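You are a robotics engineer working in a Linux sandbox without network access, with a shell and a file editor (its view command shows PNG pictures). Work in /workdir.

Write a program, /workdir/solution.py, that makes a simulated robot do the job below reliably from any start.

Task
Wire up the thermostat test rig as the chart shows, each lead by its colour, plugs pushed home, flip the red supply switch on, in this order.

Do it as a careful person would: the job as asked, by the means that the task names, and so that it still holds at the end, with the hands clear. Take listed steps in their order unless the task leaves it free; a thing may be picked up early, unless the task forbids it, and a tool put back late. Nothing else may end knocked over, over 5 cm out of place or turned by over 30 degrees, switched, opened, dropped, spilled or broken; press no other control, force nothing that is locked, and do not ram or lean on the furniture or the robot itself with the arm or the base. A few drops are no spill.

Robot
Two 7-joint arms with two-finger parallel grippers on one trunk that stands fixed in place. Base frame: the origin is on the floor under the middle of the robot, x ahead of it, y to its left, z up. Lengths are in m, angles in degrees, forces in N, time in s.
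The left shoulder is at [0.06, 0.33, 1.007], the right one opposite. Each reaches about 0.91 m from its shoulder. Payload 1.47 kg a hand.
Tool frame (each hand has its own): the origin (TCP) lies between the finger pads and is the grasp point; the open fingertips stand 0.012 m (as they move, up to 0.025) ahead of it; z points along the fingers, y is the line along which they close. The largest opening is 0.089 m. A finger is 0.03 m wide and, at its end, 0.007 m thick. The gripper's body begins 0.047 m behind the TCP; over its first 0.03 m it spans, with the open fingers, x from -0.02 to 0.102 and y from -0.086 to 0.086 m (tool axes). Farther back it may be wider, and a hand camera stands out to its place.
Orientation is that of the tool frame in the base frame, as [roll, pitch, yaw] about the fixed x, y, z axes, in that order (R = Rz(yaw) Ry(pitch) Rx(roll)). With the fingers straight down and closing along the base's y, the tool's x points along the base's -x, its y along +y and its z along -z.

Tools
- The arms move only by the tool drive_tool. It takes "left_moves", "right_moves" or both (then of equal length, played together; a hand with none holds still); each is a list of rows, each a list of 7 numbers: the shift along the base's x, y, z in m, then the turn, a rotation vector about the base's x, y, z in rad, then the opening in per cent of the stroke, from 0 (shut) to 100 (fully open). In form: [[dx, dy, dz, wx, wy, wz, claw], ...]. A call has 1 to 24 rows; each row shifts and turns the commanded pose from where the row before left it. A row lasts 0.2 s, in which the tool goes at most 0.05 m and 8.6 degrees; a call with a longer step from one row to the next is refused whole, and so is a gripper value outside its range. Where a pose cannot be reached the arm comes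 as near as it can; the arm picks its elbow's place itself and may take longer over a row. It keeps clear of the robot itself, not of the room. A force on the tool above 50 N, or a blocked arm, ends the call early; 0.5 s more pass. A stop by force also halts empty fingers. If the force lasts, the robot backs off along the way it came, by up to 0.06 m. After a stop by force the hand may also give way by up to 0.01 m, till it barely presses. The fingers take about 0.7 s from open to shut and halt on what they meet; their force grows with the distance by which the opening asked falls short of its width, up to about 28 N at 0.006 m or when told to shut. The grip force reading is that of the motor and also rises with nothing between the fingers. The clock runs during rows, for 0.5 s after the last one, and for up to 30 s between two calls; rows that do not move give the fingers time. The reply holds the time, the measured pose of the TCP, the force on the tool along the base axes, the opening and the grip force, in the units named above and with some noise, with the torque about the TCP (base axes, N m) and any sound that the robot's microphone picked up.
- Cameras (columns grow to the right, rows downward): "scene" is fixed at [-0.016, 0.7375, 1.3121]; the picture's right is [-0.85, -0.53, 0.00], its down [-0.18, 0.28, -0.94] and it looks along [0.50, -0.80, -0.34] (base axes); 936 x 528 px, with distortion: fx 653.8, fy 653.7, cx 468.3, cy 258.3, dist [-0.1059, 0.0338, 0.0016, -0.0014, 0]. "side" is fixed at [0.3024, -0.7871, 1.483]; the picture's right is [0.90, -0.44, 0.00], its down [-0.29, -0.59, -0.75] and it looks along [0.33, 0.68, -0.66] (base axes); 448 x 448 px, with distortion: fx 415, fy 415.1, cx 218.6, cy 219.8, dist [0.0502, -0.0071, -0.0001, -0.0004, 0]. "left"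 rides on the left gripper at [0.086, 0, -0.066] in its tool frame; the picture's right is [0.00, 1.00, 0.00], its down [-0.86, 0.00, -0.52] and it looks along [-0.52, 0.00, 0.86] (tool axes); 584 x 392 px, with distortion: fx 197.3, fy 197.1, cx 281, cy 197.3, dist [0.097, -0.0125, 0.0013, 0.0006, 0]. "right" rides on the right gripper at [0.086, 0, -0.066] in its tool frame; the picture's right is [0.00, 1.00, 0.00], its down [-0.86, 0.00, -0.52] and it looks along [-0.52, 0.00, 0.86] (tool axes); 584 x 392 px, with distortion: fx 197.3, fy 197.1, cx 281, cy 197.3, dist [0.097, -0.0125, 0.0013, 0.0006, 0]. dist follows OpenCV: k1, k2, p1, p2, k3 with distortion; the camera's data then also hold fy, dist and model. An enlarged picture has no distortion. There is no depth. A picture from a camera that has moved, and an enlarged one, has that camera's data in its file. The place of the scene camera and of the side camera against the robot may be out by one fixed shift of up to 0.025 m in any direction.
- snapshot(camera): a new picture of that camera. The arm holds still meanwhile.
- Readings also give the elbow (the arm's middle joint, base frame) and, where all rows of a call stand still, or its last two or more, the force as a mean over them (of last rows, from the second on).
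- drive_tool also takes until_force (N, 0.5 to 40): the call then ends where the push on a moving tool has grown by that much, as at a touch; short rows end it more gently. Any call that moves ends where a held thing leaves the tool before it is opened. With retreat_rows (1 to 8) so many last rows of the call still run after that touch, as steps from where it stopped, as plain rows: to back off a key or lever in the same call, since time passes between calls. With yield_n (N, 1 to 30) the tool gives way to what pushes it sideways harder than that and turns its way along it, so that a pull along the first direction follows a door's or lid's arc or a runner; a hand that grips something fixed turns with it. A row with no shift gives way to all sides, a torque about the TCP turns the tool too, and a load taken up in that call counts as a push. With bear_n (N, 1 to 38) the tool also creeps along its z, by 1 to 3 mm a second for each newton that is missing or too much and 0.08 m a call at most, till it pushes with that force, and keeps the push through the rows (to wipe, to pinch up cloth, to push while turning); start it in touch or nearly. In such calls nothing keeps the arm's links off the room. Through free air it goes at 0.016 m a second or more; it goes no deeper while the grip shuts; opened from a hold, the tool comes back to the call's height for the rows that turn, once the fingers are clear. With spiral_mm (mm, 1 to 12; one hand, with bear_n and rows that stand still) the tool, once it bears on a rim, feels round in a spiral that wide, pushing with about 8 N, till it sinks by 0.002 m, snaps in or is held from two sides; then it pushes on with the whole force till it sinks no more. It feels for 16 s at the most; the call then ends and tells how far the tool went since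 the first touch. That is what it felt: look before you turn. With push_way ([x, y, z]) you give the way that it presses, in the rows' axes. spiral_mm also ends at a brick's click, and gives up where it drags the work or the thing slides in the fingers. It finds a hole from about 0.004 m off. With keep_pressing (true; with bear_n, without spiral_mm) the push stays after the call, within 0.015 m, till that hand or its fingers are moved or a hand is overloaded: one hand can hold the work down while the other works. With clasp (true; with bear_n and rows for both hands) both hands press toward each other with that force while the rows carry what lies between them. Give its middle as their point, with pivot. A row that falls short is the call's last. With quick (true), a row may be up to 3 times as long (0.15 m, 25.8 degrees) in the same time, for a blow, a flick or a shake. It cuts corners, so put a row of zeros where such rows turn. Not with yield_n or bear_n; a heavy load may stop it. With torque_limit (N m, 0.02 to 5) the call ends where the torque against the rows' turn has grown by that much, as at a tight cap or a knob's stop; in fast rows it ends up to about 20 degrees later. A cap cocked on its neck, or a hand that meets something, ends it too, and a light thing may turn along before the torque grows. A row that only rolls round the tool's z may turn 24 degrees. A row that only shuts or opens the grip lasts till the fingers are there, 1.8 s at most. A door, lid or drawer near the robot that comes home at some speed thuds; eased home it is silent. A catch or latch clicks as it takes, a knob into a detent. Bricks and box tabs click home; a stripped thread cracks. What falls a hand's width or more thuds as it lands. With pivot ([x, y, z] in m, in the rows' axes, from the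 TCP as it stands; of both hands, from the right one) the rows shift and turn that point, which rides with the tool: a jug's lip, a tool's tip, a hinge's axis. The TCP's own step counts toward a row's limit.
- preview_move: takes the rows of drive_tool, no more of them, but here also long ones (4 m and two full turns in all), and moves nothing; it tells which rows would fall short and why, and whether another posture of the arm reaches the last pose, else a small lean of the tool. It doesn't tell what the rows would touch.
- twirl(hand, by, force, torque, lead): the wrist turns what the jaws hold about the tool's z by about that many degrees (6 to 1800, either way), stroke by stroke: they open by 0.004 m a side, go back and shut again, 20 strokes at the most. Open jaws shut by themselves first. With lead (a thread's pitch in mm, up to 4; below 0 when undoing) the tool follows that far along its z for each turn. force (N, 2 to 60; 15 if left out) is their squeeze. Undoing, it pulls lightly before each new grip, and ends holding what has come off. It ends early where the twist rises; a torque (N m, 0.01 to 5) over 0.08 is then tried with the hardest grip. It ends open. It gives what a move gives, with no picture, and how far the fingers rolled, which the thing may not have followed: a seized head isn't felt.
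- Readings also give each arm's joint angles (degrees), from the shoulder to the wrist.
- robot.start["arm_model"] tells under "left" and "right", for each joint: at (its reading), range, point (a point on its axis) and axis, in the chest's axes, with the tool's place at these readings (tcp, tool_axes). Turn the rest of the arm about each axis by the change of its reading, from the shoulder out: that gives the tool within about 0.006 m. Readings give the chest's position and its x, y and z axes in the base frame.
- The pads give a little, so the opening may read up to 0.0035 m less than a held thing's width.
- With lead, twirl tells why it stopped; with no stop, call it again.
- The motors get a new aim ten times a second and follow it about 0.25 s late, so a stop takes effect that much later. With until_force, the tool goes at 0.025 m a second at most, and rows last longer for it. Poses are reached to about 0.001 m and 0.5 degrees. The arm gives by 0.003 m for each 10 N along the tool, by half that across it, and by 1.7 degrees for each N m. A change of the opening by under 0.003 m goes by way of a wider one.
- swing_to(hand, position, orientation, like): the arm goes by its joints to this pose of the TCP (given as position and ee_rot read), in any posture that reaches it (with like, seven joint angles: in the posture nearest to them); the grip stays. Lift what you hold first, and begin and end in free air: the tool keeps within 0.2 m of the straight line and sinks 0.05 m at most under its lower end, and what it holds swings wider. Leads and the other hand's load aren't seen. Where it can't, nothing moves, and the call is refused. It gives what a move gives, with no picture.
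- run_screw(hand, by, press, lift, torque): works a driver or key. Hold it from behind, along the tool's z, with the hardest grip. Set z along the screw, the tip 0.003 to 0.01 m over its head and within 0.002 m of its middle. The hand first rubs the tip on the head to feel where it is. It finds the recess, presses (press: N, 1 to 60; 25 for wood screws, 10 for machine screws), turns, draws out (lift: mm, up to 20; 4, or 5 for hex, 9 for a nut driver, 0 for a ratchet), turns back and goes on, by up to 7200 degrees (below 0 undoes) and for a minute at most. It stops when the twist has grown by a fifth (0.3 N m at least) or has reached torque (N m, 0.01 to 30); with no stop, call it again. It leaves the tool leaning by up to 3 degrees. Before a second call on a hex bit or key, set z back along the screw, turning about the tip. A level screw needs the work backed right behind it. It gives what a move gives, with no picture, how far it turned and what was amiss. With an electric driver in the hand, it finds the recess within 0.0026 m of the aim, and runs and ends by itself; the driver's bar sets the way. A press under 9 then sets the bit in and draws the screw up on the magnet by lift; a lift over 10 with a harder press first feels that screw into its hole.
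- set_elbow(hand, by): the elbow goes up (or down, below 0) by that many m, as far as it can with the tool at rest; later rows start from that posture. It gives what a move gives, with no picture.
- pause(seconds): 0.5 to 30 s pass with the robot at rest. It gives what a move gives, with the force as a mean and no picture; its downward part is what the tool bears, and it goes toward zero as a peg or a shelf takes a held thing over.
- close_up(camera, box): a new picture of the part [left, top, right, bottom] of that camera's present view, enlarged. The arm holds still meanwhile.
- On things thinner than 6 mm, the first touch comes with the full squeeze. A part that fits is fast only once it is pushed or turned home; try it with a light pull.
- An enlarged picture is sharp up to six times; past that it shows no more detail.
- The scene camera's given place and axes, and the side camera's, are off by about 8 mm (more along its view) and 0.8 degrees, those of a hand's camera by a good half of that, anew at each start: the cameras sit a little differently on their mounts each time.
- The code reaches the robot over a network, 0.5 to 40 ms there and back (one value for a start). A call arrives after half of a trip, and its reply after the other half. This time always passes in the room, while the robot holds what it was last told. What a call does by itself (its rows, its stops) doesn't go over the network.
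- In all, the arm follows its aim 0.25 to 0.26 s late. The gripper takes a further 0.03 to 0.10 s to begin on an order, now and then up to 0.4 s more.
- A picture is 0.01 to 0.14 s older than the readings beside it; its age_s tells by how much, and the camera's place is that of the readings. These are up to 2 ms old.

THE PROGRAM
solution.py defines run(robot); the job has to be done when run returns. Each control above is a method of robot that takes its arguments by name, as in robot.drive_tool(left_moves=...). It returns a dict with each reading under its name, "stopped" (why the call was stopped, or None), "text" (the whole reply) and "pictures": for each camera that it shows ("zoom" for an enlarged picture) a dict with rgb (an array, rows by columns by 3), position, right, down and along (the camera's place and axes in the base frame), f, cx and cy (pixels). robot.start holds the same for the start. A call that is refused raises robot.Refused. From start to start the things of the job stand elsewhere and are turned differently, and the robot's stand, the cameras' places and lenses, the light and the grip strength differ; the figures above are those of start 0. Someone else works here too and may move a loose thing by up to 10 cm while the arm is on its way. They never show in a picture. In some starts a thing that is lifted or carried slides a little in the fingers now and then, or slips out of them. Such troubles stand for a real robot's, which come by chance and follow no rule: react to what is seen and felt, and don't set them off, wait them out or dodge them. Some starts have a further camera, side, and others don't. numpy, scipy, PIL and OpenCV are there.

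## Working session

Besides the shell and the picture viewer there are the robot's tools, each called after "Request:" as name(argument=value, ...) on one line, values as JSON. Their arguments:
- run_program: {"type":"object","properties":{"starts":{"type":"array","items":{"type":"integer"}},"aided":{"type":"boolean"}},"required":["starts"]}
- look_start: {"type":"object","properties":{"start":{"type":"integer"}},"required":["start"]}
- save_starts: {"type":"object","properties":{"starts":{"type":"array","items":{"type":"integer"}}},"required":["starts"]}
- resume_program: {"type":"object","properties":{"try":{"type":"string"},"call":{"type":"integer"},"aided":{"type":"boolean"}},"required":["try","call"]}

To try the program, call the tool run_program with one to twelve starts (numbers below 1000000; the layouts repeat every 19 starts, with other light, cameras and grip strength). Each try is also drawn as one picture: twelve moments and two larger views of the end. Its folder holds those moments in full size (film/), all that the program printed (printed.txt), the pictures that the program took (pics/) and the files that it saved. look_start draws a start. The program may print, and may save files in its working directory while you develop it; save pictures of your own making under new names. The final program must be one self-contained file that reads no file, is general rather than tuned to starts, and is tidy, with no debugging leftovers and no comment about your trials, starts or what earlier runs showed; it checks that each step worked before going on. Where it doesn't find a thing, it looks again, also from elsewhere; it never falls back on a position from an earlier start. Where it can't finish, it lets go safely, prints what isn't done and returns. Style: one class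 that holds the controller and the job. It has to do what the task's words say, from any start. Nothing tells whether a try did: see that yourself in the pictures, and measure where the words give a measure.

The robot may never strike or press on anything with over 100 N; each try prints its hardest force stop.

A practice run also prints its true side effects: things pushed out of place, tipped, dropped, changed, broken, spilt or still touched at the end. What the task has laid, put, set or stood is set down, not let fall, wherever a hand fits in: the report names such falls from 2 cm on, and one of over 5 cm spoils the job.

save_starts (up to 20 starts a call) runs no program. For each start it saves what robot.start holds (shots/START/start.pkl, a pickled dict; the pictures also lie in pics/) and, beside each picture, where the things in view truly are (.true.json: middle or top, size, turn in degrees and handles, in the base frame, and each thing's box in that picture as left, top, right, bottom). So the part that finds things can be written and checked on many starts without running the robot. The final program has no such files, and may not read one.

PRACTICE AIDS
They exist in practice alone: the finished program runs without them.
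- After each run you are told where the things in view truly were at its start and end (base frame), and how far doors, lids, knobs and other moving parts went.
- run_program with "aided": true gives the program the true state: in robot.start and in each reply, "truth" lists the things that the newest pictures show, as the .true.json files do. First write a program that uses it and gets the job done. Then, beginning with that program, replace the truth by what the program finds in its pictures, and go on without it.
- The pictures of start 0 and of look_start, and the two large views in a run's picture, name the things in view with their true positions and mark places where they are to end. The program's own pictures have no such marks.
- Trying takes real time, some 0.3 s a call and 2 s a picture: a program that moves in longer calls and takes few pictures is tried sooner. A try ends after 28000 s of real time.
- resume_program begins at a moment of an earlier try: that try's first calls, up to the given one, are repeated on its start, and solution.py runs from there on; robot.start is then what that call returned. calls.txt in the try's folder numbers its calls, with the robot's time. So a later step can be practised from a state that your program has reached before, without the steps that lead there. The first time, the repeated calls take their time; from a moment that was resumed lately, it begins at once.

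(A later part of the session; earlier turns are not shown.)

```bash
cd /workdir && sed -n 800,1100p core.py
```

```text
            if other.sockets:
                held = np.flatnonzero(beyond & self.passes_under(lead, other)[::way])
                end.snare = max(end.snare, 0.002 * held.max(initial=0))
                if other.plugs[1] and (length(end.line[held] - other.plugs[1].centre) < 0.12).any():
                    end.uppermost.append(self.partner(other.sockets[0]))
        if end.plug:
            local = (lead.points - end.plug.centre) @ turn(end.plug.heading)
            own_loop = (np.abs(local[:, 1]) > 0.0115) & (local[:, 0] > -0.028)
            around = np.vstack([end.clutter, lead.points[own_loop]])
            around = around[length(around - end.plug.centre) < 0.09]
            on_top = self.over(end.plug, around, -0.001)
            around[on_top, 2] = np.maximum(around[on_top, 2], LYING_Z + BODY[2] + CABLE)
            end.plug.around = around
        return end

    # ---------------------------------------------------------------- planning a grip

    def grasp_pose(self, plug, grip):
        """The tool pose at which the open fingers stand on either side of a plug."""
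        pitch = np.radians(grip.pitch)
        frame = turn(plug.heading, 0.0, grip.lean)
        pose = np.array([*plug.centre, plug.heading, grip.pitch, grip.lean])
        pose[:3] += frame[:, 0] * (BODY[0] - grip.nose - TIP * np.sin(pitch) - FINGER * np.cos(pitch))
        tips = grid([-FINGER, FINGER], [-grip.gap / 2 - 0.007, grip.gap / 2 + 0.007], [TIP]).reshape(-1, 3)
        lowest = (pose[:3] + tips @ tool_axes(pose).T)[:, 2].min()
        floor = max(TABLE_Z + grip.lift, plug.centre[2] - 0.009)
        return raised(pose, (floor - lowest) / frame[2, 2])

    def judge_grip(self, plug, grip):
        """Fills in a grip's pose, the share of the plug's side that it holds and what is in its way."""
        grip.pose = self.grasp_pose(plug, grip)
        axes = tool_axes(grip.pose)
        side = grid(np.linspace(-0.014, 0.014, 15), [0], np.linspace(-0.0055, 0.0055, 12)).reshape(-1, 3)
        side = (plug.centre + side @ turn(plug.heading, 0.0, grip.lean).T - grip.pose[:3]) @ axes
        grip.hold = np.mean((np.abs(side[:, 0]) < FINGER) & (side[:, 2] < TIP))
        x, y, z = ((plug.around - grip.pose[:3]) @ axes).T
        level = (np.abs(x) < FINGER + 0.001) & (z < TIP + 0.0003)
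        pinched = level & (np.abs(y) < grip.gap / 2 + 0.002)
        trodden = level & ~pinched & (np.abs(y) < grip.gap / 2 + np.where(z < TIP - 0.006, 0.0155, 0.008))
        grip.hindrance = (3 * pinched.sum() + 0.4 * trodden.sum()) / 60.0
        grip.firm = abs(grip.lean) <= 9 and grip.hold > 0.24
        grip.cost = (grip.hindrance + 6 * max(0.0, 0.6 - grip.hold) + 0.03 * abs(grip.lean)
                     + 0.02 * abs(grip.pitch - 11) + 40 * (0.023 - grip.gap))
        return grip

    def grips(self, plug):
        """The ways to take a plug by its body that keep the hand off the rig, the best first."""
        found = []
        for pitch, gap, lift in product((5, 11, 18, 26), (0.023, 0.018), (0.001, 0.0053)):
            for lean in sorted(range(-30, 31, 3), key=abs):
                grip = Record(pitch=pitch, gap=gap, lift=lift, lean=lean, nose=0.004)
                if self.clearance(self.grasp_pose(plug, grip), gap) > 0.003:
                    found.append(self.judge_grip(plug, grip))
                    break
        return sorted((grip for grip in found if grip.hold > 0.12), key=lambda grip: grip.cost)

    def in_hand(self, plug, pose):
        """A plug's centre and axes in the frame of the tool at that pose."""
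        axes = tool_axes(pose)
        return Record(colour=plug.colour, centre=axes.T @ (plug.centre - pose[:3]), axes=axes.T @ plug.axes)

    def at_pose(self, held, pose):
        axes = tool_axes(pose)
        return Record(colour=held.colour, centre=pose[:3] + axes @ held.centre, axes=axes @ held.axes)

    def holding_pose(self, held, centre, yaw):
        """The tool pose that holds a plug level with its centre at a point."""
        pitch = np.degrees(np.arctan2(held.axes[2, 0], -held.axes[0, 0]))
        return np.array([*(centre - turn(yaw, pitch) @ DOWN @ held.centre), yaw, pitch, 0.0])

    def before(self, socket):
        """Where the centre of a plug is held with its pin a little in front of its socket."""
        return np.array([-BODY[0] - PIN[self.colour[socket]] - 0.016, SOCKET_Y[socket], 0.0])

    def way_to_grasp(self, grasp):
        """Two waypoints that lead down to a grasp: one high up, which sees it from the side, and one just above."""
        axes = turn(grasp[3])
        aside = axes[:, 1] * np.sign(axes[:2, 1] @ ([-0.17, -0.02] - grasp[:2]) + 1e-9)
        high = self.eye_pose(grasp[:3] - 0.045 * axes[:, 0] + 0.10 * aside + [0, 0, 0.16], grasp[3], grasp[4])
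        high[0] = min(high[0], -0.085)
        return [high, raised(grasp, 0.032)]

    def way_to_place(self, held, start, centre):
        """Waypoints that carry a plug from a pose to a point, low, but over the cables that leave the rig."""
        yaw, now = 360.0 * round(start[3] / 360.0), self.at_pose(held, start).centre
        low, high = sorted([now[1], centre[1]])
        crosses = any(low - 0.025 < SOCKET_Y[socket] < high + 0.025 for socket in self.filled)
        lane = min(-0.13 if crosses else -0.075, centre[0])
        lifted = raised(start, np.clip(CARRY_Z - now[2], 0.0, 0.018))
        clear = np.array([min(lifted[0], lane), lifted[1] + np.clip(centre[1] - now[1], -0.015, 0.015),
                          start[2] + CARRY_Z - now[2], *start[3:5], 0.0])
        hover = centre[0] - (0.012 if centre[2] > LYING_Z + 0.01 else 0.0)
        stations = [[lane, centre[1], CARRY_Z], [hover, centre[1], CARRY_Z], centre]
        return [lifted, clear] + [self.holding_pose(held, np.array(station), yaw) for station in stations]

    def resting_places(self, end):
        """Free places to lay a plug down pointing at the rig: near its socket, halfway there and where it is."""
        places = grid(np.arange(-0.17, -0.05, 0.004), np.arange(*WORK_AREA[:, 1], 0.004), [LYING_Z]).reshape(-1, 3)
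        crowd = crowding(end.clutter, places, 0.027) / 60.0
        ys = np.linspace(SOCKET_Y[end.socket], end.plug.centre[1], 3)
        return [places[np.argmin(crowd + 25 * length(places - [-0.08, y, LYING_Z]))] for y in ys]

    def plan(self, plug, grips, centre, onward):
        """A hand and one of the grips with which the plug gets to a point and that much farther; or None."""
        leftward = wrap(plug.heading) > 0 if abs(wrap(plug.heading)) > 20 else centre[1] > 0.1
        hands = ["left", "right"] if leftward else ["right", "left"]
        options = [(grip.cost + 0.7 * rank + 1.0 * (winding != 0), hand, winding, grip)
                   for rank, hand in enumerate(hands) for winding in (0, 360 * HANDS[hand]) for grip in grips]
        tried = set()
        for _, hand, winding, grip in sorted(options, key=lambda option: option[0]):
            grasp = grip.pose.copy()
            grasp[3] = wrap(plug.heading) + winding
            if (hand, winding, grip.pitch) in tried or not -60 < HANDS[hand] * grasp[3] < 340:
                continue
            tried.add((hand, winding, grip.pitch))
            carry = self.way_to_place(self.in_hand(plug, grasp), grasp, centre)
            if self.reaches(hand, [*self.way_to_grasp(grasp), grasp, *carry, shifted(carry[-1], x=onward)]):
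                return hand, Record(**{**vars(grip), "pose": grasp})
        return None

    # ---------------------------------------------------------------- taking and laying down

    def approach(self, hand, high):
        """Takes the hand to a pose over the table, turning it while it is well up."""
        pose = self.pose(hand)
        between = (pose + 3 * high) / 4
        between[2] = max(between[2], high[2] + 0.02)
        return not self.move(hand, between, high, rest=1) and self.is_at(hand, high, 0.01, 5.0)

    def close_on(self, hand, grasp):
        """Lowers the open fingers to a grasp and shuts them, unless something lies under them."""
        self.move(hand, raised(grasp, 0.016))
        self.settle(hand, raised(grasp, 0.016))
        self.move(hand, grasp, step=0.002, until_force=4)
        if self.pose(hand)[2] - grasp[2] > 0.005:
            self.note("something lies under the fingers")
            return False
        self.set_gap(hand, 0.0)
        return True

    def examine(self, hand, plug, grasp):
        """Goes to just above a grasp, looking at the plug from two sides. Returns the plug as seen, or None."""
        high, above = self.way_to_grasp(grasp)
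        if not self.approach(hand, high):
            self.note("the hand did not get to the plug")
            return None
        views = [self.look(hand, plug.centre, 110)]
        if self.move(hand, shifted(raised(above, 0.03), x=-0.01), above, rest=1):
            self.note("the hand was stopped on its way down")
            return None
        views.append(self.look(hand, plug.centre, 150))
        seen = self.search_plug(plug, views, [0.004, 0.004, 0.0025, 6, 4, 8], (0.0, -0.003, 0.003))
        if seen.support < 0.35 or length(seen.centre - plug.centre) > 0.012:
            self.note(f"the {plug.colour} plug is not where it was")
            return None
        return seen

    def take(self, hand, plug, grip):
        """Goes to a plug and grips it. Returns how it sits in the hand, or None."""
        self.gap[hand] = grip.gap
        seen = self.examine(hand, plug, grip.pose)
        if seen is None:
            return None
        grasp = self.grasp_pose(seen, grip)
        grasp[3] = grip.pose[3] + wrap(grasp[3] - grip.pose[3])
        if self.clearance(grasp, grip.gap) < 0.0005 or not self.close_on(hand, grasp):
            return None
        if not 0.0095 < self.width(hand) < 0.0148:
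            self.note(f"the fingers shut on {1000 * self.width(hand):.1f} mm, which is not a plug alone")
            self.set_gap(hand, grip.gap)
            return None
        pose = self.pose(hand)
        seen.axes = turn(pose[3], seen.rise, pose[5])
        held = self.in_hand(seen, pose)
        held.centre[1] = 0.0
        return held

    def lead_along(self, hand, *waypoints):
        """Takes a lead through the waypoints. Where it is caught, the hand gives it slack. Returns whether it got through."""
        start = self.pose(hand)
        if not self.move(hand, *waypoints, step=0.005, swing=3.0, until_force=TUG):
            return True
        if self.width(hand) > 0.001:
            self.note("the lead is caught")
            pose = self.pose(hand)
            self.move(hand, shifted(pose, *np.clip(start[:2] - pose[:2], -0.04, [0.0, 0.04])), step=0.01)
        return False

    def carry(self, hand, held, centre):
        """Carries the held plug to just over or before a point. Returns whether it got there; else the hand is empty."""
        way = self.way_to_place(held, self.pose(hand), centre)
        arrived = self.lead_along(hand, *way[:-1])
        if self.width(hand) < 0.009:
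            self.note(f"the {held.colour} plug slipped out of the fingers")
            self.let_go(hand)
            return False
        if not arrived:
            self.lower(hand)
        return arrived

    def lower(self, hand, slide=None):
        """Lowers what the hand holds till it, or the fingers, touch the table, and lets go."""
        pose = self.pose(hand)
        tips = pose[:3] + grid([-FINGER, FINGER], [-0.018, 0.018], [TIP]).reshape(-1, 3) @ tool_axes(pose).T
        self.move(hand, shifted(pose, z=TABLE_Z + 0.001 - tips[:, 2].min()), step=0.004, until_force=4)
        self.let_go(hand, slide)

    def let_go(self, hand, slide=None):
        """Opens the fingers a little and takes them up and away. A slide first takes them out of a cable's bend."""
        self.set_gap(hand, 0.019)
        if slide is not None:
            self.move(hand, shifted(self.pose(hand), *slide, 0.006), step=0.005, until_force=3)
        self.move(hand, shifted(raised(self.pose(hand), 0.024), x=-0.004), step=0.008)

    def lay_down(self, hand, held, places):
        """Lays the held plug on the first of the places that the hand reaches, else where the hand is."""
        self.note(f"laying the {held.colour} plug down for a new grip")
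        place = next((p for p in places if self.reaches(hand, self.way_to_place(held, self.pose(hand), p))), None)
        if place is None or self.carry(hand, held, place):
            self.lower(hand)

    # ---------------------------------------------------------------- bringing a plug into the open

    def dragged(self, chain, targets):
        """Where the first point of a chain ends up when its last point is drawn straight to each target."""
        links = length(np.diff(chain, axis=0))
        chains = np.repeat(chain[None], len(targets), axis=0)
        for share in np.linspace(0, 1, 17)[1:]:
            chains[:, -1] = chain[-1] + share * (targets - chain[-1])
            for i in reversed(range(len(links))):
                chains[:, i] = chains[:, i + 1] + links[i] * unit(chains[:, i] - chains[:, i + 1])
        return chains[:, 0]

    def draws(self, end):
        """Ways to bring a lead's end into the open: where to take its cable, its way there and where to draw it."""
        line, found = end.line, []
        targets = grid(*(np.linspace(*WORK_AREA[:, i], count) for i, count in enumerate((9, 30))), [0])
        targets = targets.reshape(-1, 3)[:, :2]
        high = end.clutter[end.clutter[:, 2] > TABLE_Z + 0.03][::8, :2]
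        links, tethers = length(np.diff(line, axis=0)), line[-1, :2] - targets
        for i in range(25, len(line) - 25, 5):
            spot, chord = line[i, :2], line[i + 8, :2] - line[i - 8, :2]
            if (line[i, 2] > TABLE_Z + 0.014 or length(chord) < 0.029 or 0.002 * i < end.snare + 0.02
                    or end.shown[i - 3:i + 4].mean() < 0.5 or outside(spot, WORK_AREA) > 0.045):
                continue
            pulls = targets - spot
            # A cable that turns back to its socket needs room for that, or it winds round a finger.
            slack = links[i:].sum() - length(tethers) - 0.04 * np.arccos(np.clip(unit(tethers) @ unit(chord), -1, 1))
            usable = (unit(pulls) @ unit(chord) > 0.1) & (length(pulls) > 0.03) & ((slack > 0.025) | (not end.tied))
            if not usable.any():
                continue
            goals, pulls = targets[usable], pulls[usable]
            plugs = self.dragged(line[i % 10:i + 1:10, :2], goals)
            share = np.clip((high - spot) @ pulls.T / length(pulls) ** 2, 0, 1)
            in_way = (length(high[:, None] - spot - share[..., None] * pulls) < 0.02).any(axis=0)
            beyond = self.side(end.socket) * (plugs[:, 1] - SOCKET_Y[end.socket])
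            cost = (crowding(end.clutter, spot, 0.017) / 25.0 + crowding(end.clutter, plugs, 0.023) / 60.0
                    + crowding(end.clutter, goals, 0.025) / 200.0 + 6.0 * in_way + 3.0 * length(pulls)
                    + 100 * outside(plugs, WORK_AREA) + 30 * np.maximum(beyond, 0) * (end.snare > 0)
                    + 80 * np.maximum(end.snare + 0.04 - length(plugs - line[0, :2]), 0))
            found.append((cost.min(), spot, np.degrees(np.arctan2(chord[1], chord[0])), goals[cost.argmin()]))
        return [way[1:] for way in sorted(found, key=lambda way: way[0])]

    def onto_cable(self, hand, colour, grasp):
        """A grasp shifted sideways onto the cable that the hand sees below it."""
        spot, axes = np.array([*grasp[:2], TABLE_Z + CABLE / 2]), turn(grasp[3])
        view, across = self.look(hand, spot, 130), np.arange(-0.025, 0.0251, 0.0005)
        strip = sample(view, likeness(view.rgb, colour), spot + grid(np.linspace(-0.006, 0.006, 7), across, [0]) @ axes.T)
        profile = np.nan_to_num(strip).mean(axis=0)
        ridge = gaussian_filter1d(profile, 3) - gaussian_filter1d(profile, 12)
        return shifted(grasp, *axes[:, 1] * across[np.argmax(ridge * (1 - (across / 0.028) ** 2))])

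    def draw_out(self, end):
        """Takes a lead by its cable and draws its end into the open. Returns whether there was a way to try."""
        colour = self.colour[end.socket]
        for spot, heading, goal in self.draws(end)[:10] if end.line is not None else ():
            for hand in sorted(HANDS, key=lambda hand: -HANDS[hand] * (spot[1] + goal[1] + 0.04)):
                yaw = HANDS[hand] * ((HANDS[hand] * heading + 15) % 180 - 15)
                grasp = np.array([*spot, TABLE_Z + TIP + 0.0006, yaw, 0.0, 0.0])
                drawn = np.array([*goal, *grasp[2:]])
                high = np.array([min(spot[0], -0.08), spot[1], 0.08, *grasp[3:]])
                if min(self.clearance(grasp, 0.017), self.clearance(drawn, 0.019)) > 0.003 and self.reaches(
                        hand, [high, grasp, raised(drawn, 0.04), drawn]):
                    self.note(f"drawing the {colour} lead into the open with the {hand} hand")
                    self.gap[hand] = 0.017
                    if not self.approach(hand, high):
                        return True
                    grasp = self.onto_cable(hand, colour, grasp)
                    if self.clearance(grasp, 0.017) < 0.001 or not self.close_on(hand, grasp):
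                        return True
                    if 0.001 < self.width(hand) < 0.007:
                        self.lead_along(hand, raised(grasp, 0.012), raised((7 * grasp + drawn) / 8, 0.04),
                                        raised(drawn, 0.04))
                        self.lower(hand, -0.028 * turn(heading)[:2, 0])
                    else:
                        self.let_go(hand)
                    return True
        return False

    def touch_pose(self, plug, hand, lean):
        """The pose at which the shut fingers, leaning away from the rig, rest on a plug with their outer edge."""
```

```bash
cd /workdir && sed -n 1100,1352p core.py; cat devtail.py
```

```text
        """The pose at which the shut fingers, leaning away from the rig, rest on a plug with their outer edge."""
        side = HANDS[hand]
        pose = np.array([min(plug.centre[0], -0.0155), plug.centre[1], LYING_Z, 90.0 * side, 0.0, -lean * side])
        return shifted(pose, *(np.array([0.0, 0.0, BODY[2]]) - tool_axes(pose) @ [0.0, 0.007 * side, TIP]))

    def sweep(self, plug):
        """Slides a plug away from the rig under the fingertips. Returns whether there was a way to try."""
        for lean, hand in product((25, 32, 40), sorted(HANDS, key=lambda hand: -HANDS[hand] * plug.centre[1])):
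            touch = self.touch_pose(plug, hand, lean)
            way = [*self.way_to_grasp(touch), touch, shifted(touch, x=-0.025)]
            if min(self.clearance(touch, 0.0), self.clearance(way[1], 0.02)) > 0.002 and self.reaches(hand, way):
                self.note(f"sliding the {plug.colour} plug away from the rig with the {hand} hand")
                self.gap[hand] = 0.02
                seen = self.examine(hand, plug, touch)
                if seen:
                    touch = self.touch_pose(seen, hand, lean)
                    self.set_gap(hand, 0.0)
                    self.move(hand, shifted(raised(touch, 0.015), x=-0.002), shifted(touch, z=0.004), step=0.008)
                    self.settle(hand, shifted(touch, z=0.004))
                    self.move(hand, shifted(touch, z=-0.009), step=0.0007, until_force=3)
                    pose = self.pose(hand)
                    self.move(hand, pose, pose, shifted(pose, x=-0.025), step=0.002, bear_n=3, push_way=[0, 0, -1])
                    self.move(hand, raised(self.pose(hand), 0.03), step=0.01)
                return True
        return False

    # ---------------------------------------------------------------- plugging in

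    def check_hold(self, hand, held):
        """Looks at the plug in the fingers. Returns the view and how it sits, or None if it has slid too far."""
        pose = self.pose(hand)
        guess = self.at_pose(held, pose)
        view = self.look(hand, guess.centre + 0.008 * guess.axes[:, 0], 130)
        seen = self.search_plug(guess, [view], [0.002, 0.001, 0.0015, 4, 4, 0.7], (0.0, -0.004, 0.004))
        slide = length(seen.centre - guess.centre)
        tilt = np.degrees(length(seen.axes[:, 0] - guess.axes[:, 0]))
        if slide > 0.0045 or tilt > 10 or seen.support < 0.25:
            self.note(f"the {held.colour} plug has slid in the fingers")
            return view, None
        return view, self.in_hand(seen, pose) if slide > 0.0015 and seen.end_support > 0.5 else held

    def push(self, hand, distance, force):
        """Pushes the held plug toward the rig, then takes the load off. Returns whether it snapped home."""
        self.move(hand, shifted(self.pose(hand), x=distance), step=max(0.0012, distance / 23), until_force=force)
        snapped = self.heard("snap")
        load = -self.state[f"{hand}_ft_force"][0]
        if load > 4:
            self.move(hand, shifted(self.pose(hand), x=-(load - 2) / 2500))
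        return snapped

    def insert(self, hand, held, socket):
        """Feeds the plug, held before its socket, into it. Returns False if it is still held and not in."""
        pin, yaw = PIN[held.colour], 360.0 * round(self.pose(hand)[3] / 360.0)
        for rise in (0.0, 0.002, -0.002):
            ready = self.holding_pose(held, self.before(socket), yaw)
            self.move(hand, ready, step=0.008)
            self.settle(hand, ready)
            view, held = self.check_hold(hand, held)
            if held is None or not self.is_at(hand, ready):
                return False
            mouth = self.find_rings(view, [socket], 0.003).get(socket, np.array([0.0, SOCKET_Y[socket], 0.0]))
            start = self.holding_pose(held, mouth + [-BODY[0] - pin - 0.003, 0, rise], yaw)
            self.move(hand, start, step=0.008)
            self.settle(hand, start)
            snapped = self.push(hand, pin + 0.013, 15)
            entered = self.at_pose(held, self.pose(hand)).centre[0] + BODY[0] + pin > 0.0035
            if entered and not snapped and self.width(hand) > 0.009:
                snapped = self.push(hand, 0.012, 22)
            if snapped:
                self.home.add(socket)
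            if snapped or entered or self.width(hand) < 0.009:
                return True
            self.move(hand, shifted(self.pose(hand), x=-0.012), step=0.006)
        return False

    def seating_view(self, socket):
        return self.eye_pose(np.array([-0.13, SOCKET_Y[socket], 0.145]), 0.0, 15.0)

    def seating(self, hand, socket):
        """Looks at a socket from above and notes whether it has a plug, fully in. Returns that plug, or None."""
        guess = Record(colour=self.colour[socket], centre=np.array([-BODY[0], SOCKET_Y[socket], 0.0]), axes=np.eye(3))
        pose = self.seating_view(socket)
        pose[3] = 360.0 * round(self.pose(hand)[3] / 360.0)
        self.move(hand, pose, rest=1)
        plug = self.search_plug(guess, [self.look(hand, guess.centre, 100)], [0.004, 0.001, 0.0002, 10, 0.5, 2],
                                (0.0, -0.004, -0.008))
        present = plug.support > 0.4 and abs(plug.centre[1] - guess.centre[1]) < 0.003
        (self.filled.add if present else self.filled.discard)(socket)
        if not present or (guess.centre[0] - plug.centre[0] > SEATED and plug.end_support > 0.4):
            self.home.discard(socket)
        return plug if present else None

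    def press_home(self, hand, plug, socket):
        """Grips a plug that sits in its socket anew, farther back, and pushes it home."""
        grasps = (self.grasp_pose(plug, Record(pitch=pitch, gap=0.019, lift=0.001, lean=0, nose=0.008))
                  for pitch in (8, 18, 28))
        grasp = next((g for g in grasps if self.reaches(hand, [raised(g, 0.04), g, shifted(g, x=0.02)])), None)
        if grasp is None:
            return
        self.note(f"pressing the plug in {socket} home")
        self.gap[hand] = 0.019
        if self.move(hand, raised(grasp, 0.04)) or not self.close_on(hand, grasp):
            return
        standoff = -BODY[0] - plug.centre[0]
        if self.width(hand) > 0.009 and (self.push(hand, standoff + 0.013, 22) or standoff < SEATED):
            self.home.add(socket)
        self.let_go(hand)

    def inspect(self, socket):
        """Looks at a socket with the nearer hand, and presses its plug home if that stands out."""
        hand = "left" if SOCKET_Y[socket] + self.rig[1] > 0 else "right"
        self.make_room(hand)
        if self.pose(hand)[2] > 0.14 or abs(self.pose(hand)[3]) > 30:
            self.travel(hand, shifted(self.seating_view(socket), x=-0.09, z=0.05))
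        plug = self.seating(hand, socket)
        if plug is None:
            self.note(f"there is no plug in {socket}")
        elif socket not in self.home:
            self.press_home(hand, plug, socket)
            self.seating(hand, socket)

    def next_end(self, socket):
        """The end that is meant for a socket, or first a loose one that lies across it."""
        leads = self.survey("left" if self.side(socket) > 0 else "right", self.tries[socket])
        end = self.free_end(leads, socket)
        uppermost = (self.free_end(leads, other) for other in end.uppermost if self.tries[other] < 3)
        return next((other for other in uppermost if not other.snare), end)

    def work_on(self, end):
        """Does the next thing that brings a socket its plug: plugging it in, or first making that possible."""
        socket, colour, tries = end.socket, self.colour[end.socket], self.tries[end.socket]
        if end.plug is None:
            self.note(f"the {colour} plug for {socket} is not in sight")
            if tries > 0:
                self.draw_out(end)
            return
        grips = self.grips(end.plug)
        free = [grip for grip in grips if grip.hindrance < 2.0 + 0.5 * tries]
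        balked = length(self.balked.pop(socket, np.inf) - end.plug.centre) < 0.012
        if not grips and tries % 4 < 3 and self.sweep(end.plug):
            return
        if (not free or balked or (end.snare > 0 and tries < 5)) and self.draw_out(end):
            return
        grips, places = free or grips[:4], self.resting_places(end)
        planned = self.plan(end.plug, [grip for grip in grips if grip.firm], self.before(socket), 0.045)
        direct = planned is not None
        for place in places:
            planned = planned or self.plan(end.plug, grips, place, 0.0)
        if planned is None:
            self.note(f"no hand reaches the {colour} plug")
            if not (end.plug.centre[0] > WORK_AREA[1, 0] and self.sweep(end.plug)):
                self.draw_out(end)
            return
        hand, grip = planned
        self.note(f"taking the {colour} plug for {socket} with the {hand} hand")
        held = self.take(hand, end.plug, grip)
        if held is None:
            self.balked[socket] = end.plug.centre
        elif not direct or self.width(hand) > 0.0131:
            self.lay_down(hand, held, places)
        elif self.carry(hand, held, self.before(socket)):
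            if not self.insert(hand, held, socket):
                self.lay_down(hand, held, places)
                return
            self.let_go(hand)
            self.seating(hand, socket)
            if socket in self.home:
                self.note(f"the {colour} plug is home in {socket}")

    def wire_up(self):
        """Fills all sockets. Returns whether a last look at each has found its plug home."""
        for _ in range(55):
            waiting = [socket for socket in ORDER if socket not in self.home]
            if not waiting:
                for socket in SOCKET_Y:
                    self.inspect(socket)
                if len(self.home) == len(SOCKET_Y):
                    return True
                continue
            socket = min(waiting, key=lambda socket: self.tries[socket] // 8)
            if self.tries[socket] >= 16:
                break
            if socket in self.filled:
                self.inspect(socket)
            else:
                end = self.next_end(socket)
                socket = end.socket
                self.work_on(end)
            self.tries[socket] += 1
        return False

    # ---------------------------------------------------------------- the switch

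    def lamp_lit(self, view):
        """Whether the supply's lamp, a dark spot on its lid while off, is brighter than the lid."""
        span = np.linspace(-0.008, 0.008, 33)
        lid = np.nan_to_num(sample(view, view.rgb[..., 1].copy(), LAMP + grid(span, span, [0])))
        return cv2.blur(lid, (7, 7))[9:-9, 9:-9].min() > 0.8 * np.median(lid) > 0

    def switch_on(self):
        """Presses the rocker's far half down with the shut fingers, till its lamp is lit."""
        for hand, pitch in (("left", 24), ("left", 36), ("right", 24), ("left", 45), ("right", 40)):
            press = np.array([*(ROCKER_ON - turn(0.0, pitch) @ DOWN @ [FINGER, 0, TIP]), 0.0, pitch, 0.0])
            lookout = self.aimed_pose(ROCKER_ON, 0.19, 15.0 * HANDS[hand], pitch - 6)
            self.make_room(hand)
            self.travel(hand, shifted(lookout, x=-0.08, z=0.03))
            if not self.reaches(hand, [lookout, shifted(press, z=0.03), shifted(press, z=-0.008)]):
                continue
            self.gap[hand] = 0.0
            self.move(hand, lookout, shifted(press, z=0.03), rest=2)
            self.move(hand, shifted(press, z=0.007), step=0.01)
            self.settle(hand, shifted(press, z=0.007))
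            self.move(hand, shifted(press, z=-0.007), step=0.001, until_force=7)
            self.move(hand, shifted(press, z=0.03), step=0.015)
            self.gap[hand] = STROKE
            self.move(hand, lookout, rest=2)
            if self.lamp_lit(self.look(hand, LAMP, 110)):
                self.switched_on = True
                self.note("the supply is switched on")
                return

    # ---------------------------------------------------------------- the job

    def finish(self):
        """Lays down what a hand still holds, takes both hands clear and tells what is not done."""
        for hand in HANDS if self.rig.any() else ():
            try:
                if self.gap[hand] == 0.0 and self.width(hand) > 0.002:
                    self.lower(hand)
                self.park(hand)
            except self.robot.Refused as refusal:
                self.note(f"the {hand} hand could not be parked: {refusal}")
        for socket in ORDER:
            if socket not in self.home:
                self.note(f"not done: no plug is home in {socket}")
        if not self.switched_on:
            self.note("not done: the supply is not switched on")

    def run(self):
        try:
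            self.find_rig()
            self.calibrate()
            self.read_chart()
            if self.wire_up():
                self.switch_on()
        except (RuntimeError, self.robot.Refused) as error:
            self.note(f"stopping: {error}")
        finally:
            self.finish()


def run(robot):
    RigWirer(robot).run()


import pickle as _pk, sys as _sys, traceback as _tb, time as _tm
def _mm(v): return np.round(np.asarray(v) * 1e3, 1)
class Dev(RigWirer):
    n = 0
    calls = 0
    def look(self, hand, at=None, span=None):
        v = super().look(hand, at, span); Dev.n += 1
        tag = f"v{Dev.n:03d}_{_sys._getframe(1).f_code.co_name.strip('<>').replace('listcomp', 'survey')}"
        d = dict(vars(v)); d['rgb'] = np.clip(np.round(v.rgb * self.tint[hand]), 0, 255).astype(np.uint8)
        d.update(tint=self.tint[hand], pose=self.pose(hand), filled=set(self.filled), at=at)
        _pk.dump(d, open(tag + '.pkl', 'wb')); v.tag = tag
        return v
    def search_plug(self, guess, views, *a, **k):
        p = super().search_plug(guess, views, *a, **k)
        who = _sys._getframe(1).f_code.co_name
        print(f"     {views[-1].tag} {p.colour} at {_mm(p.centre)} shift {_mm(guess.axes.T @ (p.centre - guess.centre))} turn "
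              f"{Rotation.from_matrix(guess.axes.T @ p.axes).as_rotvec(degrees=True).round(1)} rise {p.rise:.1f} sup {p.support:.2f} {p.end_support:.2f}")
        for v in views:
            _pk.dump(dict(guess={x: getattr(guess, x) for x in ('colour', 'centre', 'axes')}, fit={x: getattr(p, x) for x in ('colour', 'centre', 'axes')},
                          views=[v.tag for v in views]), open(v.tag + '.fit', 'wb'))
        return p
    def call(self, control, **a):
        r = super().call(control, **a)
        if control not in ('snapshot', 'close_up'):
            extra = [l for l in r['text'].split('\n') if l and not l.startswith(('time', 'left_', 'right_', 'chest', 'left joints', 'right joints'))]
            text = ' | '.join(extra).replace('; the commanded pose is now the measured one', '').replace('the force on the tool changed by as much as was asked', 'FORCE')
            if extra and not (control == 'swing_to' and len(text) < 0): print('      >>', r.get('time'), _sys._getframe(2).f_code.co_name, text[:260])
        return r
    def calibrate(self):
        super().calibrate(); print('    rig', self.rig.round(4), [(h, _mm(m[:3]), np.degrees(m[3:]).round(2)) for h, m in self.mount.items()], 'pics', Dev.n)
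        _pk.dump((self.rig, self.mount, self.tint), open('cal.pk', 'wb'))
    def onto_cable(self, hand, colour, grasp):
        g = super().onto_cable(hand, colour, grasp); print('    cable shift', _mm((g - grasp)[:2])); return g
    def survey(self, hand, attempt):
        leads = super().survey(hand, attempt)
        print(f"  survey v{Dev.n - 1:03d} t={self.state['time']} try {attempt}: " + '; '.join(f"{c[0]} L{0 if l.line is None else 2 * len(l.line)} " + ' '.join(f"({p.centre[0]*1e3:.0f},{p.centre[1]*1e3:.0f},{p.heading:.0f})" for p in l.plugs if p) for c, l in leads.items()))
        return leads
    def free_end(self, leads, socket):
        e = super().free_end(leads, socket); print('    end for', socket, 'snare', round(e.snare, 3), e.uppermost, 'plug', e.plug and (_mm(e.plug.centre[:2]), round(e.plug.score, 2), round(e.plug.support, 2))); return e
    def grips(self, plug):
        g = super().grips(plug); print('    grips', len(g), 'least hindrance', min([round(x.hindrance, 2) for x in g], default=None)); return g
    def plan(self, plug, grips, centre, onward):
        p = super().plan(plug, grips, centre, onward)
        print('    plan to', _mm(centre), p and (p[0], {k: round(float(v), 3) for k, v in vars(p[1]).items() if k != 'pose'}, 'yaw', round(p[1].pose[3]))); return p
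    def draws(self, end):
        d = super().draws(end); print('    draws', len(d), [(_mm(a), round(h), _mm(g)) for a, h, g in d[:2]]); return d
    def close_on(self, hand, grasp):
        r = super().close_on(hand, grasp); print('    closed', r, 'width', self.width(hand), 'off', _mm((self.pose(hand) - grasp)[:3]), (self.pose(hand) - grasp)[3:].round(1), 'F', self.state[hand + '_ft_force'], 'grip', self.state[hand + '_grip_force']); return r
    def find_rings(self, view, sockets, within):
        r = super().find_rings(view, sockets, within)
        if len(sockets) == 1: print('    mouth', [_mm(v - [0, SOCKET_Y[k], 0]) for k, v in r.items()])
        return r
    def push(self, hand, distance, force):
        a = self.pose(hand); r = super().push(hand, distance, force)
        print('    push', r, 'went', _mm((self.pose(hand) - a)[:3]), 'F', self.state[hand + '_ft_force'], 'w', self.width(hand), 'j', np.round(self.state[hand + '_joint angles'])); return r
    def lower(self, hand, slide=None):
        print('    lower from', _mm(self.pose(hand)[:3]), 'w', self.width(hand), 'F', self.state[hand + '_ft_force']); super().lower(hand, slide)
        if slide is not None: self.released(hand)
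    def released(self, hand):
        pose = self.pose(hand)
        if pose[2] < 0.04: self.move(hand, raised(pose, 0.04 - pose[2]))
        self.look(hand)


def run(robot):
    np.set_printoptions(suppress=True, linewidth=200, legacy='1.25')
    d = Dev(robot)
    try:
        if 'RESUME' in globals():
            pics = {h: d.call('snapshot', camera=h)['pictures'][h] for h in HANDS}
            d.call('pause', seconds=0.5); robot.start.update(d.state); robot.start['pictures'] = pics
            d.rig, d.mount = np.array(RESUME['rig']), {h: np.array(RESUME[h]) for h in HANDS}
            d.colour = {s: c for row, c in zip(CHART_ROWS, ["red", "white", "orange", "blue", "green"]) for s in row}
            d.filled, d.home = set(RESUME['filled']), set(RESUME['filled'])
            d.find_rig = d.calibrate = d.read_chart = lambda: None
            exec(RESUME.get('code', ''), globals(), {'d': d})
        d.run()
    except Exception:
        print(_tb.format_exc())
    print(' ' * 2500)
    print('RESULT home', len(d.home), 'switch', d.switched_on, 'tries', list(d.tries[s] for s in ORDER), 'pics', Dev.n)
```

```bash
cd /workdir && ls runs | tail -20; cat lg.sh; ./lg.sh 015_start52 'mouth|chart|check_hold|_seating|closed True|push |FORCE|cable shift|snare 0.0 |stops so' 200 | head -120
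```

```text
013_start27
013_start28
013_start30
013_start31
013_start33
014_start30
015_start29
015_start30
015_start32
015_start33
015_start34
015_start35
015_start36
015_start37
015_start38
015_start40
015_start49
015_start52
016_start22
016_start52
#!/bin/bash
# condensed log
grep -v '^ *$' runs/$1*/printed.txt | sed 's/array//g; s/ *| *stops so far[^|]*//; s/; the commanded pose now lies on the row.s line, as far along as the tool got//; s/thermostat/th/g' | grep -v 'stops so far' | grep -vE "${2:-mouth|chart}" | cut -c1-${3:-170}
    rig [ 0.6808 -0.1446  0.787  -0.2762] [('left', ([-0.5,  1.9, 12.5]), ([-1.12, -0.1 ,  0.04])), ('right', ([-0.7,  2.8,  4. ]), ([-0.14, -0.63, -0.41]))] pics 14
  survey v016 t=57.6 try 0: r L450 (-89,-287,-88) (-125,148,103); o L450 (-130,-188,-87) (-56,236,94); g L450 (-174,247,84) (-194,-194,-88); b L444 (-42,-203,-83) (-100,230,105); w L450 (-242,-289,-88
    grips 14 least hindrance 0.0
    plan to [-40. -66.   0.] ('right', {'pitch': 5.0, 'gap': 0.023, 'lift': 0.001, 'lean': 0.0, 'nose': 0.004, 'hold': 0.678, 'hindrance': 0.0, 'firm': 1.0, 'cost': 0.12}, 'yaw', -276)
[  65.1 s] taking the green plug for th ALARM with the right hand
     v019_examine green at [-171.5  245.4  -39. ] shift [-0.9 -2.5  1. ] turn [ 1.2 -0.1  5.5] rise -1.5 sup 0.23 0.14
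[  73.5 s] the green plug is not where it was
  survey v020 t=85.3 try 1: r L450 (-89,-287,-90) (-127,147,105); o L444 (-59,235,96) (-131,-188,-88); g L444 (-194,-194,-89) (-176,245,85); b L444 (-103,228,107) (-43,-203,-84); w L444 (-238,150,92) 
    grips 14 least hindrance 0.0
    draws 35 [(([-178.8,  192.4]), -92, ([-201.9,  165.9])), (([-173.3,  132.2]), -90, ([-147.5,  106.4]))]
[  85.3 s] drawing the green lead into the open with the left hand
    lower from [-202.5  165.4   19.9] w 0.0031 F [-0.3, -0.1, -0.7]
  survey v024 t=115.5 try 2: r L450 (-89,-287,-88) (-127,147,103); o L450 (-131,-188,-86) (-58,236,94); g L444 (-197,219,86) (-194,-221,-87); b L444 (-42,-202,-80) (-102,229,104); w L444 (-242,-289,-8
    grips 14 least hindrance 0.0
    plan to [-40. -66.   0.] ('right', {'pitch': 5.0, 'gap': 0.023, 'lift': 0.001, 'lean': 0.0, 'nose': 0.004, 'hold': 0.683, 'hindrance': 0.0, 'firm': 1.0, 'cost': 0.12}, 'yaw', -274)
[ 123.4 s] taking the green plug for th ALARM with the right hand
     v027_examine green at [-202.8  220.5  -40.4] shift [1.1 6.1 0.1] turn [6.5 0.5 5.1] rise -2.1 sup 0.81 0.58
[ 168.3 s] the green plug is home in th ALARM
  survey v030 t=179.2 try 0: r L450 (-89,-286,-88) (-126,148,102); o L444 (-131,-188,-86) (-58,236,94); g L438 (-180,-323,-60); b L444 (-102,229,105) (-43,-202,-82); w L444 (-237,149,83) (-243,-288,-8
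    grips 14 least hindrance 0.0
    plan to [-40. -33.   0.] ('right', {'pitch': 5.0, 'gap': 0.023, 'lift': 0.001, 'lean': 0.0, 'nose': 0.004, 'hold': 0.683, 'hindrance': 0.0, 'firm': 1.0, 'cost': 0.12}, 'yaw', -255)
[ 186.4 s] taking the blue plug for th COOL with the right hand
     v033_examine blue at [-100.3  233.3  -44.9] shift [ 3.8 -2.1 -4.9] turn [-0.4  4.2  3. ] rise -6.8 sup 0.14 0.19
[ 194.1 s] the blue plug is not where it was
  survey v034 t=205.8 try 1: r L444 (-90,-285,-89) (-127,147,105); o L444 (-132,-187,-88) (-60,234,95); g L426 (-180,-322,-61); b L444 (-44,-201,-84) (-103,228,106); w L444 (-243,-286,-87) (-238,148,8
    grips 14 least hindrance 0.0
    draws 35 [(([-84.6, 181.4]), -70, ([-75., 146.])), (([-40.8,   7.1]), -81, ([-75. , -32.4]))]
[ 205.8 s] drawing the blue lead into the open with the left hand
    lower from [-76.7 145.7  20.2] w 0.0032 F [-0.2, 0.2, -0.1]
  survey v038 t=236.3 try 2: r L450 (-88,-287,-86) (-124,148,106); o L450 (-130,-186,-93) (-54,244,90); g L444 (-179,-324,-58); b L444 (-42,-233,-94) (-85,196,106); w L450 (-237,150,83) (-242,-289,-83
    grips 14 least hindrance 0.0
    plan to [-40. -33.   0.] ('right', {'pitch': 5.0, 'gap': 0.018, 'lift': 0.001, 'lean': 0.0, 'nose': 0.004, 'hold': 0.667, 'hindrance': 0.133, 'firm': 1.0, 'cost': 0.453}, 'yaw', -254)
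[ 243.6 s] taking the blue plug for th COOL with the right hand
     v041_examine blue at [-84.3 200.2 -44.9] shift [ 3.9 -1.6 -4.4] turn [0.4 3.6 5.9] rise -7.8 sup 0.08 0.14
[ 251.2 s] the blue plug is not where it was
  survey v043 t=266.9 try 3: r L450 (-91,-286,-87) (-126,147,107); o L444 (-132,-186,-94) (-56,243,90); g L438 (-181,-323,-61); b L444 (-46,-233,-95) (-87,195,109); w L456 (-239,149,85) (-244,-295,-86
    grips 14 least hindrance 0.0
    draws 19 [(([-40. , 104.7]), -68, ([-201.9,    7.2])), (([-36.5,  95.2]), -75, ([-201.9,  -12.6]))]
    plan to [-40. -33.   0.] ('right', {'pitch': 5.0, 'gap': 0.018, 'lift': 0.001, 'lean': 0.0, 'nose': 0.004, 'hold': 0.667, 'hindrance': 0.033, 'firm': 1.0, 'cost': 0.353}, 'yaw', -251)
[ 275.1 s] taking the blue plug for th COOL with the right hand
     v046_examine blue at [-90.5 195.3 -38. ] shift [1.3 2.8 2.5] turn [-6.1  5.7 -2.1] rise -8.3 sup 0.29 0.42
[ 282.8 s] the blue plug is not where it was
  survey v047 t=293.0 try 4: r L450 (-88,-286,-87) (-124,148,106); o L450 (-130,-187,-94) (-54,244,90); g L438 (-179,-324,-60); b L444 (-43,-233,-94) (-85,195,109); w L444 (-243,-289,-85) (-237,149,83
    grips 14 least hindrance 0.0
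    draws 15 [(([-37.1, 103.4]), -69, ([-201.9,    7.2])), (([-33.7,  93.9]), -76, ([-201.9,  -12.6]))]
    plan to [-40. -33.   0.] ('right', {'pitch': 5.0, 'gap': 0.023, 'lift': 0.001, 'lean': 0.0, 'nose': 0.004, 'hold': 0.667, 'hindrance': 0.15, 'firm': 1.0, 'cost': 0.27}, 'yaw', -251)
[ 300.6 s] taking the blue plug for th COOL with the right hand
     v050_examine blue at [-86.1 193.1 -39.4] shift [-1.7  1.5  0.8] turn [ 2.6  2.7 -6.3] rise -4.6 sup 0.13 0.05
[ 307.5 s] the blue plug is not where it was
  survey v051 t=318.7 try 5: r L444 (-126,147,108) (-90,-284,-88); o L444 (-56,243,91) (-132,-185,-94); g L426 (-180,-322,-61); b L444 (-46,-232,-96) (-87,195,112); w L444 (-244,-286,-88) (-238,149,87
    grips 14 least hindrance 0.0
    draws 19 [(([-40.5, 104.7]), -67, ([-201.9,    7.2])), (([-37. ,  95.3]), -74, ([-201.9,  -12.6]))]
    plan to [-40. -33.   0.] ('right', {'pitch': 5.0, 'gap': 0.023, 'lift': 0.001, 'lean': 0.0, 'nose': 0.004, 'hold': 0.667, 'hindrance': 0.0, 'firm': 1.0, 'cost': 0.12}, 'yaw', -248)
[ 326.6 s] taking the blue plug for th COOL with the right hand
     v054_examine blue at [-90.9 195.8 -40.3] shift [2.6 3.2 0.3] turn [-7.8  1.5 -8. ] rise -1.4 sup 0.25 0.49
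[ 333.5 s] the blue plug is not where it was
  survey v055 t=344.6 try 6: r L450 (-88,-287,-87) (-125,148,105); o L450 (-130,-187,-94) (-54,244,90); g L444 (-179,-324,-57); b L444 (-43,-233,-94) (-86,195,107); w L450 (-237,149,83) (-242,-289,-83
    grips 14 least hindrance 0.0
    draws 15 [(([-37.6, 104.6]), -69, ([-201.9,    7.2])), (([-34.2,  95.2]), -76, ([-201.9,  -12.6]))]
    plan to [-40. -33.   0.] ('right', {'pitch': 5.0, 'gap': 0.018, 'lift': 0.001, 'lean': 0.0, 'nose': 0.004, 'hold': 0.683, 'hindrance': 0.153, 'firm': 1.0, 'cost': 0.473}, 'yaw', -253)
[ 352.2 s] taking the blue plug for th COOL with the right hand
     v058_examine blue at [-89.3 195.4 -37.9] shift [1.  3.5 2.3] turn [-9.1  0.9 -1.2] rise -5.1 sup 0.16 0.27
[ 360.7 s] the blue plug is not where it was
  survey v060 t=377.0 try 7: r L450 (-90,-285,-87) (-126,147,107); o L444 (-132,-186,-94) (-56,243,90); g L438 (-181,-322,-61); b L444 (-46,-233,-94) (-87,195,109); w L450 (-238,149,86) (-244,-295,-86
    grips 14 least hindrance 0.0
    draws 19 [(([-39.6, 104.8]), -69, ([-201.9,    7.2])), (([-36.5,  95.1]), -77, ([-201.9,  -12.6]))]
    plan to [-40. -33.   0.] ('right', {'pitch': 5.0, 'gap': 0.018, 'lift': 0.001, 'lean': 0.0, 'nose': 0.004, 'hold': 0.667, 'hindrance': 0.04, 'firm': 1.0, 'cost': 0.36}, 'yaw', -251)
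[ 385.4 s] taking the blue plug for th COOL with the right hand
     v063_examine blue at [-90.9 194.4 -37.6] shift [0.8 3.7 3. ] turn [-8.9  3.2 -0.2] rise -6.2 sup 0.31 0.42
[ 393.1 s] the blue plug is not where it was
  survey v064 t=403.8 try 0: r L444 (-90,-286,-87) (-126,147,107); o L444 (-131,-187,-94) (-56,243,90); g L438 (-180,-324,-60); b L444 (-44,-233,-94) (-87,194,109); w L444 (-239,148,83) (-244,-288,-84
    grips 11 least hindrance 0.0
    plan to [-40.   0.   0.] ('left', {'pitch': 18.0, 'gap': 0.018, 'lift': 0.001, 'lean': -6.0, 'nose': 0.004, 'hold': 0.306, 'hindrance': 0.0, 'firm': 1.0, 'cost': 2.287}, 'yaw', 90)
[ 403.8 s] taking the orange plug for th HEAT with the left hand
     v067_examine orange at [-59.6 242.6 -37.1] shift [-0.   3.1  3.1] turn [-15.    4.9  -2.2] rise -7.4 sup 0.26 0.35
[ 414.2 s] the orange plug is not where it was
  survey v068 t=419.2 try 1: r L444 (-125,147,109) (-89,-285,-88); o L444 (-131,-185,-94) (-55,243,91); g L426 (-179,-322,-61); b L444 (-45,-232,-96) (-86,194,112); w L450 (-237,148,88) (-243,-295,-87
    grips 10 least hindrance 0.0
    draws 32 [(([-50.6, 170.3]), -83, ([-129.4,   86.6])), (([-68.5,  95.2]), -119, ([-183.8,   27.1]))]
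[ 419.2 s] drawing the orange lead into the open with the left hand
  survey v071 t=439.7 try 2: r L450 (-90,-286,-86) (-125,147,105); o L450 (-131,-186,-93) (-55,244,90); g L444 (-180,-323,-58); b L444 (-44,-233,-94) (-86,196,107); w L444 (-243,-288,-83) (-238,149,83
    grips 11 least hindrance 0.0
    plan to [-40.   0.   0.] ('right', {'pitch': 5.0, 'gap': 0.018, 'lift': 0.001, 'lean': -6.0, 'nose': 0.004, 'hold': 0.561, 'hindrance': 0.0, 'firm': 1.0, 'cost': 0.733}, 'yaw', -270)
[ 447.0 s] taking the orange plug for th HEAT with the right hand
     v074_examine orange at [-55.4 243.8 -40.4] shift [ 0.1  0.5 -0.2] turn [-1.2 -1.   3.5] rise -2.5 sup 0.08 0.24
[ 456.5 s] the orange plug is not where it was
  survey v076 t=472.7 try 3: r L444 (-91,-285,-87) (-126,146,107); o L444 (-132,-186,-93) (-57,242,89); g L438 (-181,-322,-61); b L444 (-46,-232,-94) (-87,194,109); w L450 (-238,148,85) (-244,-295,-86
    grips 11 least hindrance 0.0
    draws 30 [(([-69.6,  96.2]), -120, ([-201.9,   46.9])), (([-74.4,  87.3]), -115, ([-183.8,  -12.6]))]
[ 480.8 s] drawing the orange lead into the open with the left hand
    lower from [-201.6   45.5   18.9] w 0.0015 F [-0.8, 0.2, -0.4]
  survey v080 t=510.2 try 4: r L450 (-83,-298,-63) (-196,110,67); o L444 (-133,-218,-59) (-110,172,47); g L438 (-179,-323,-59); b L444 (-156,172,132) (-44,-234,-94); w L444 (-243,-288,-85) (-238,149,8
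    grips 14 least hindrance 0.0
    plan to [-40.   0.   0.] ('right', {'pitch': 5.0, 'gap': 0.023, 'lift': 0.001, 'lean': 0.0, 'nose': 0.004, 'hold': 0.689, 'hindrance': 0.0, 'firm': 1.0, 'cost': 0.12}, 'yaw', 47)
[ 516.8 s] taking the orange plug for th HEAT with the right hand
     v083_examine orange at [-115.   172.5  -39.9] shift [-3.5  3.9  0. ] turn [0.1 0.3 1.9] rise -0.9 sup 0.99 0.98
[ 552.7 s] the orange plug is home in th HEAT
  survey v086 t=559.2 try 0: r L444 (-83,-299,-64) (-215,106,92); o L438 (-134,-221,-58); g L438 (-180,-324,-59); b L444 (-137,102,146) (-43,-280,-101); w L444 (-243,-288,-84) (-238,149,83)
    grips 14 least hindrance 0.0
    plan to [-40. 223.   0.] ('left', {'pitch': 5.0, 'gap': 0.023, 'lift': 0.001, 'lean': 0.0, 'nose': 0.004, 'hold': 0.689, 'hindrance': 0.0, 'firm': 1.0, 'cost': 0.12}, 'yaw', 92)
[ 559.2 s] taking the red plug for 12 V SUPPLY with the left hand
     v089_examine red at [-219.3  109.1  -39.9] shift [3.  4.5 0.4] turn [3.4 3.5 4.6] rise -4.2 sup 0.90 0.91
[ 597.4 s] the red plug is home in 12 V SUPPLY
  survey v092 t=602.9 try 0: r L456 (-151,-136,-76); o L432 (-181,-69,-90); g L444 (-191,-305,-75); b L450 (-46,-280,-103) (-138,101,146); w L450 (-241,148,83) (-246,-290,-84)
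    end for th POWER snare 0.09 [] plug (([-151.2, -136.3]), 1.38, 0.96)
    grips 14 least hindrance 0.0
    draws 18 [(([-160.4,   40.7]), 78, ([-75. , 205.5])), (([-162.9,   30.9]), 74, ([-75. , 205.5]))]
[ 610.3 s] drawing the red lead into the open with the left hand
    lower from [-75.6 206.   20.1] w 0.0033 F [0.0, -1.4, -0.3]
  survey v096 t=644.0 try 1: r L288 (-121,14,-90); o L420 (-193,-14,-87); g L432 (-204,-265,-67); b L444 (-46,-280,-105) (-136,103,138); w L450 (-246,-290,-87) (-241,148,86)
    grips 14 least hindrance 0.02
    plan to [-40.  66.   0.] ('right', {'pitch': 5.0, 'gap': 0.023, 'lift': 0.001, 'lean': 0.0, 'nose': 0.004, 'hold': 0.672, 'hindrance': 0.12, 'firm': 1.0, 'cost': 0.24}, 'yaw', -90)
[ 644.0 s] taking the red plug for th POWER with the right hand
     v099_examine red at [-122.1   14.   -39.1] shift [ 0.3 -0.5  1.1] turn [-2.5  4.3 -0.6] rise -4.0 sup 0.99 1.00
[ 686.6 s] the red plug is home in th POWER
  survey v102 t=693.1 try 0: r L264 ; o L420 (-191,-14,-85); g L438 (-202,-263,-64); b L444 (-132,104,142) (-43,-280,-102); w L444 (-244,-288,-85) (-238,149,83)
    grips 14 least hindrance 0.0
    plan to [-45. 132.   0.] ('left', {'pitch': 5.0, 'gap': 0.023, 'lift': 0.001, 'lean': 0.0, 'nose': 0.004, 'hold': 0.678, 'hindrance': 0.0, 'firm': 1.0, 'cost': 0.12}, 'yaw', 83)
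[ 693.1 s] taking the white plug for PROBE with the left hand
     v105_examine white at [-241.5  150.2  -38.4] shift [0.9 3.7 2.1] turn [-2.3  7.5  7.3] rise -8.3 sup 0.74 0.72
```

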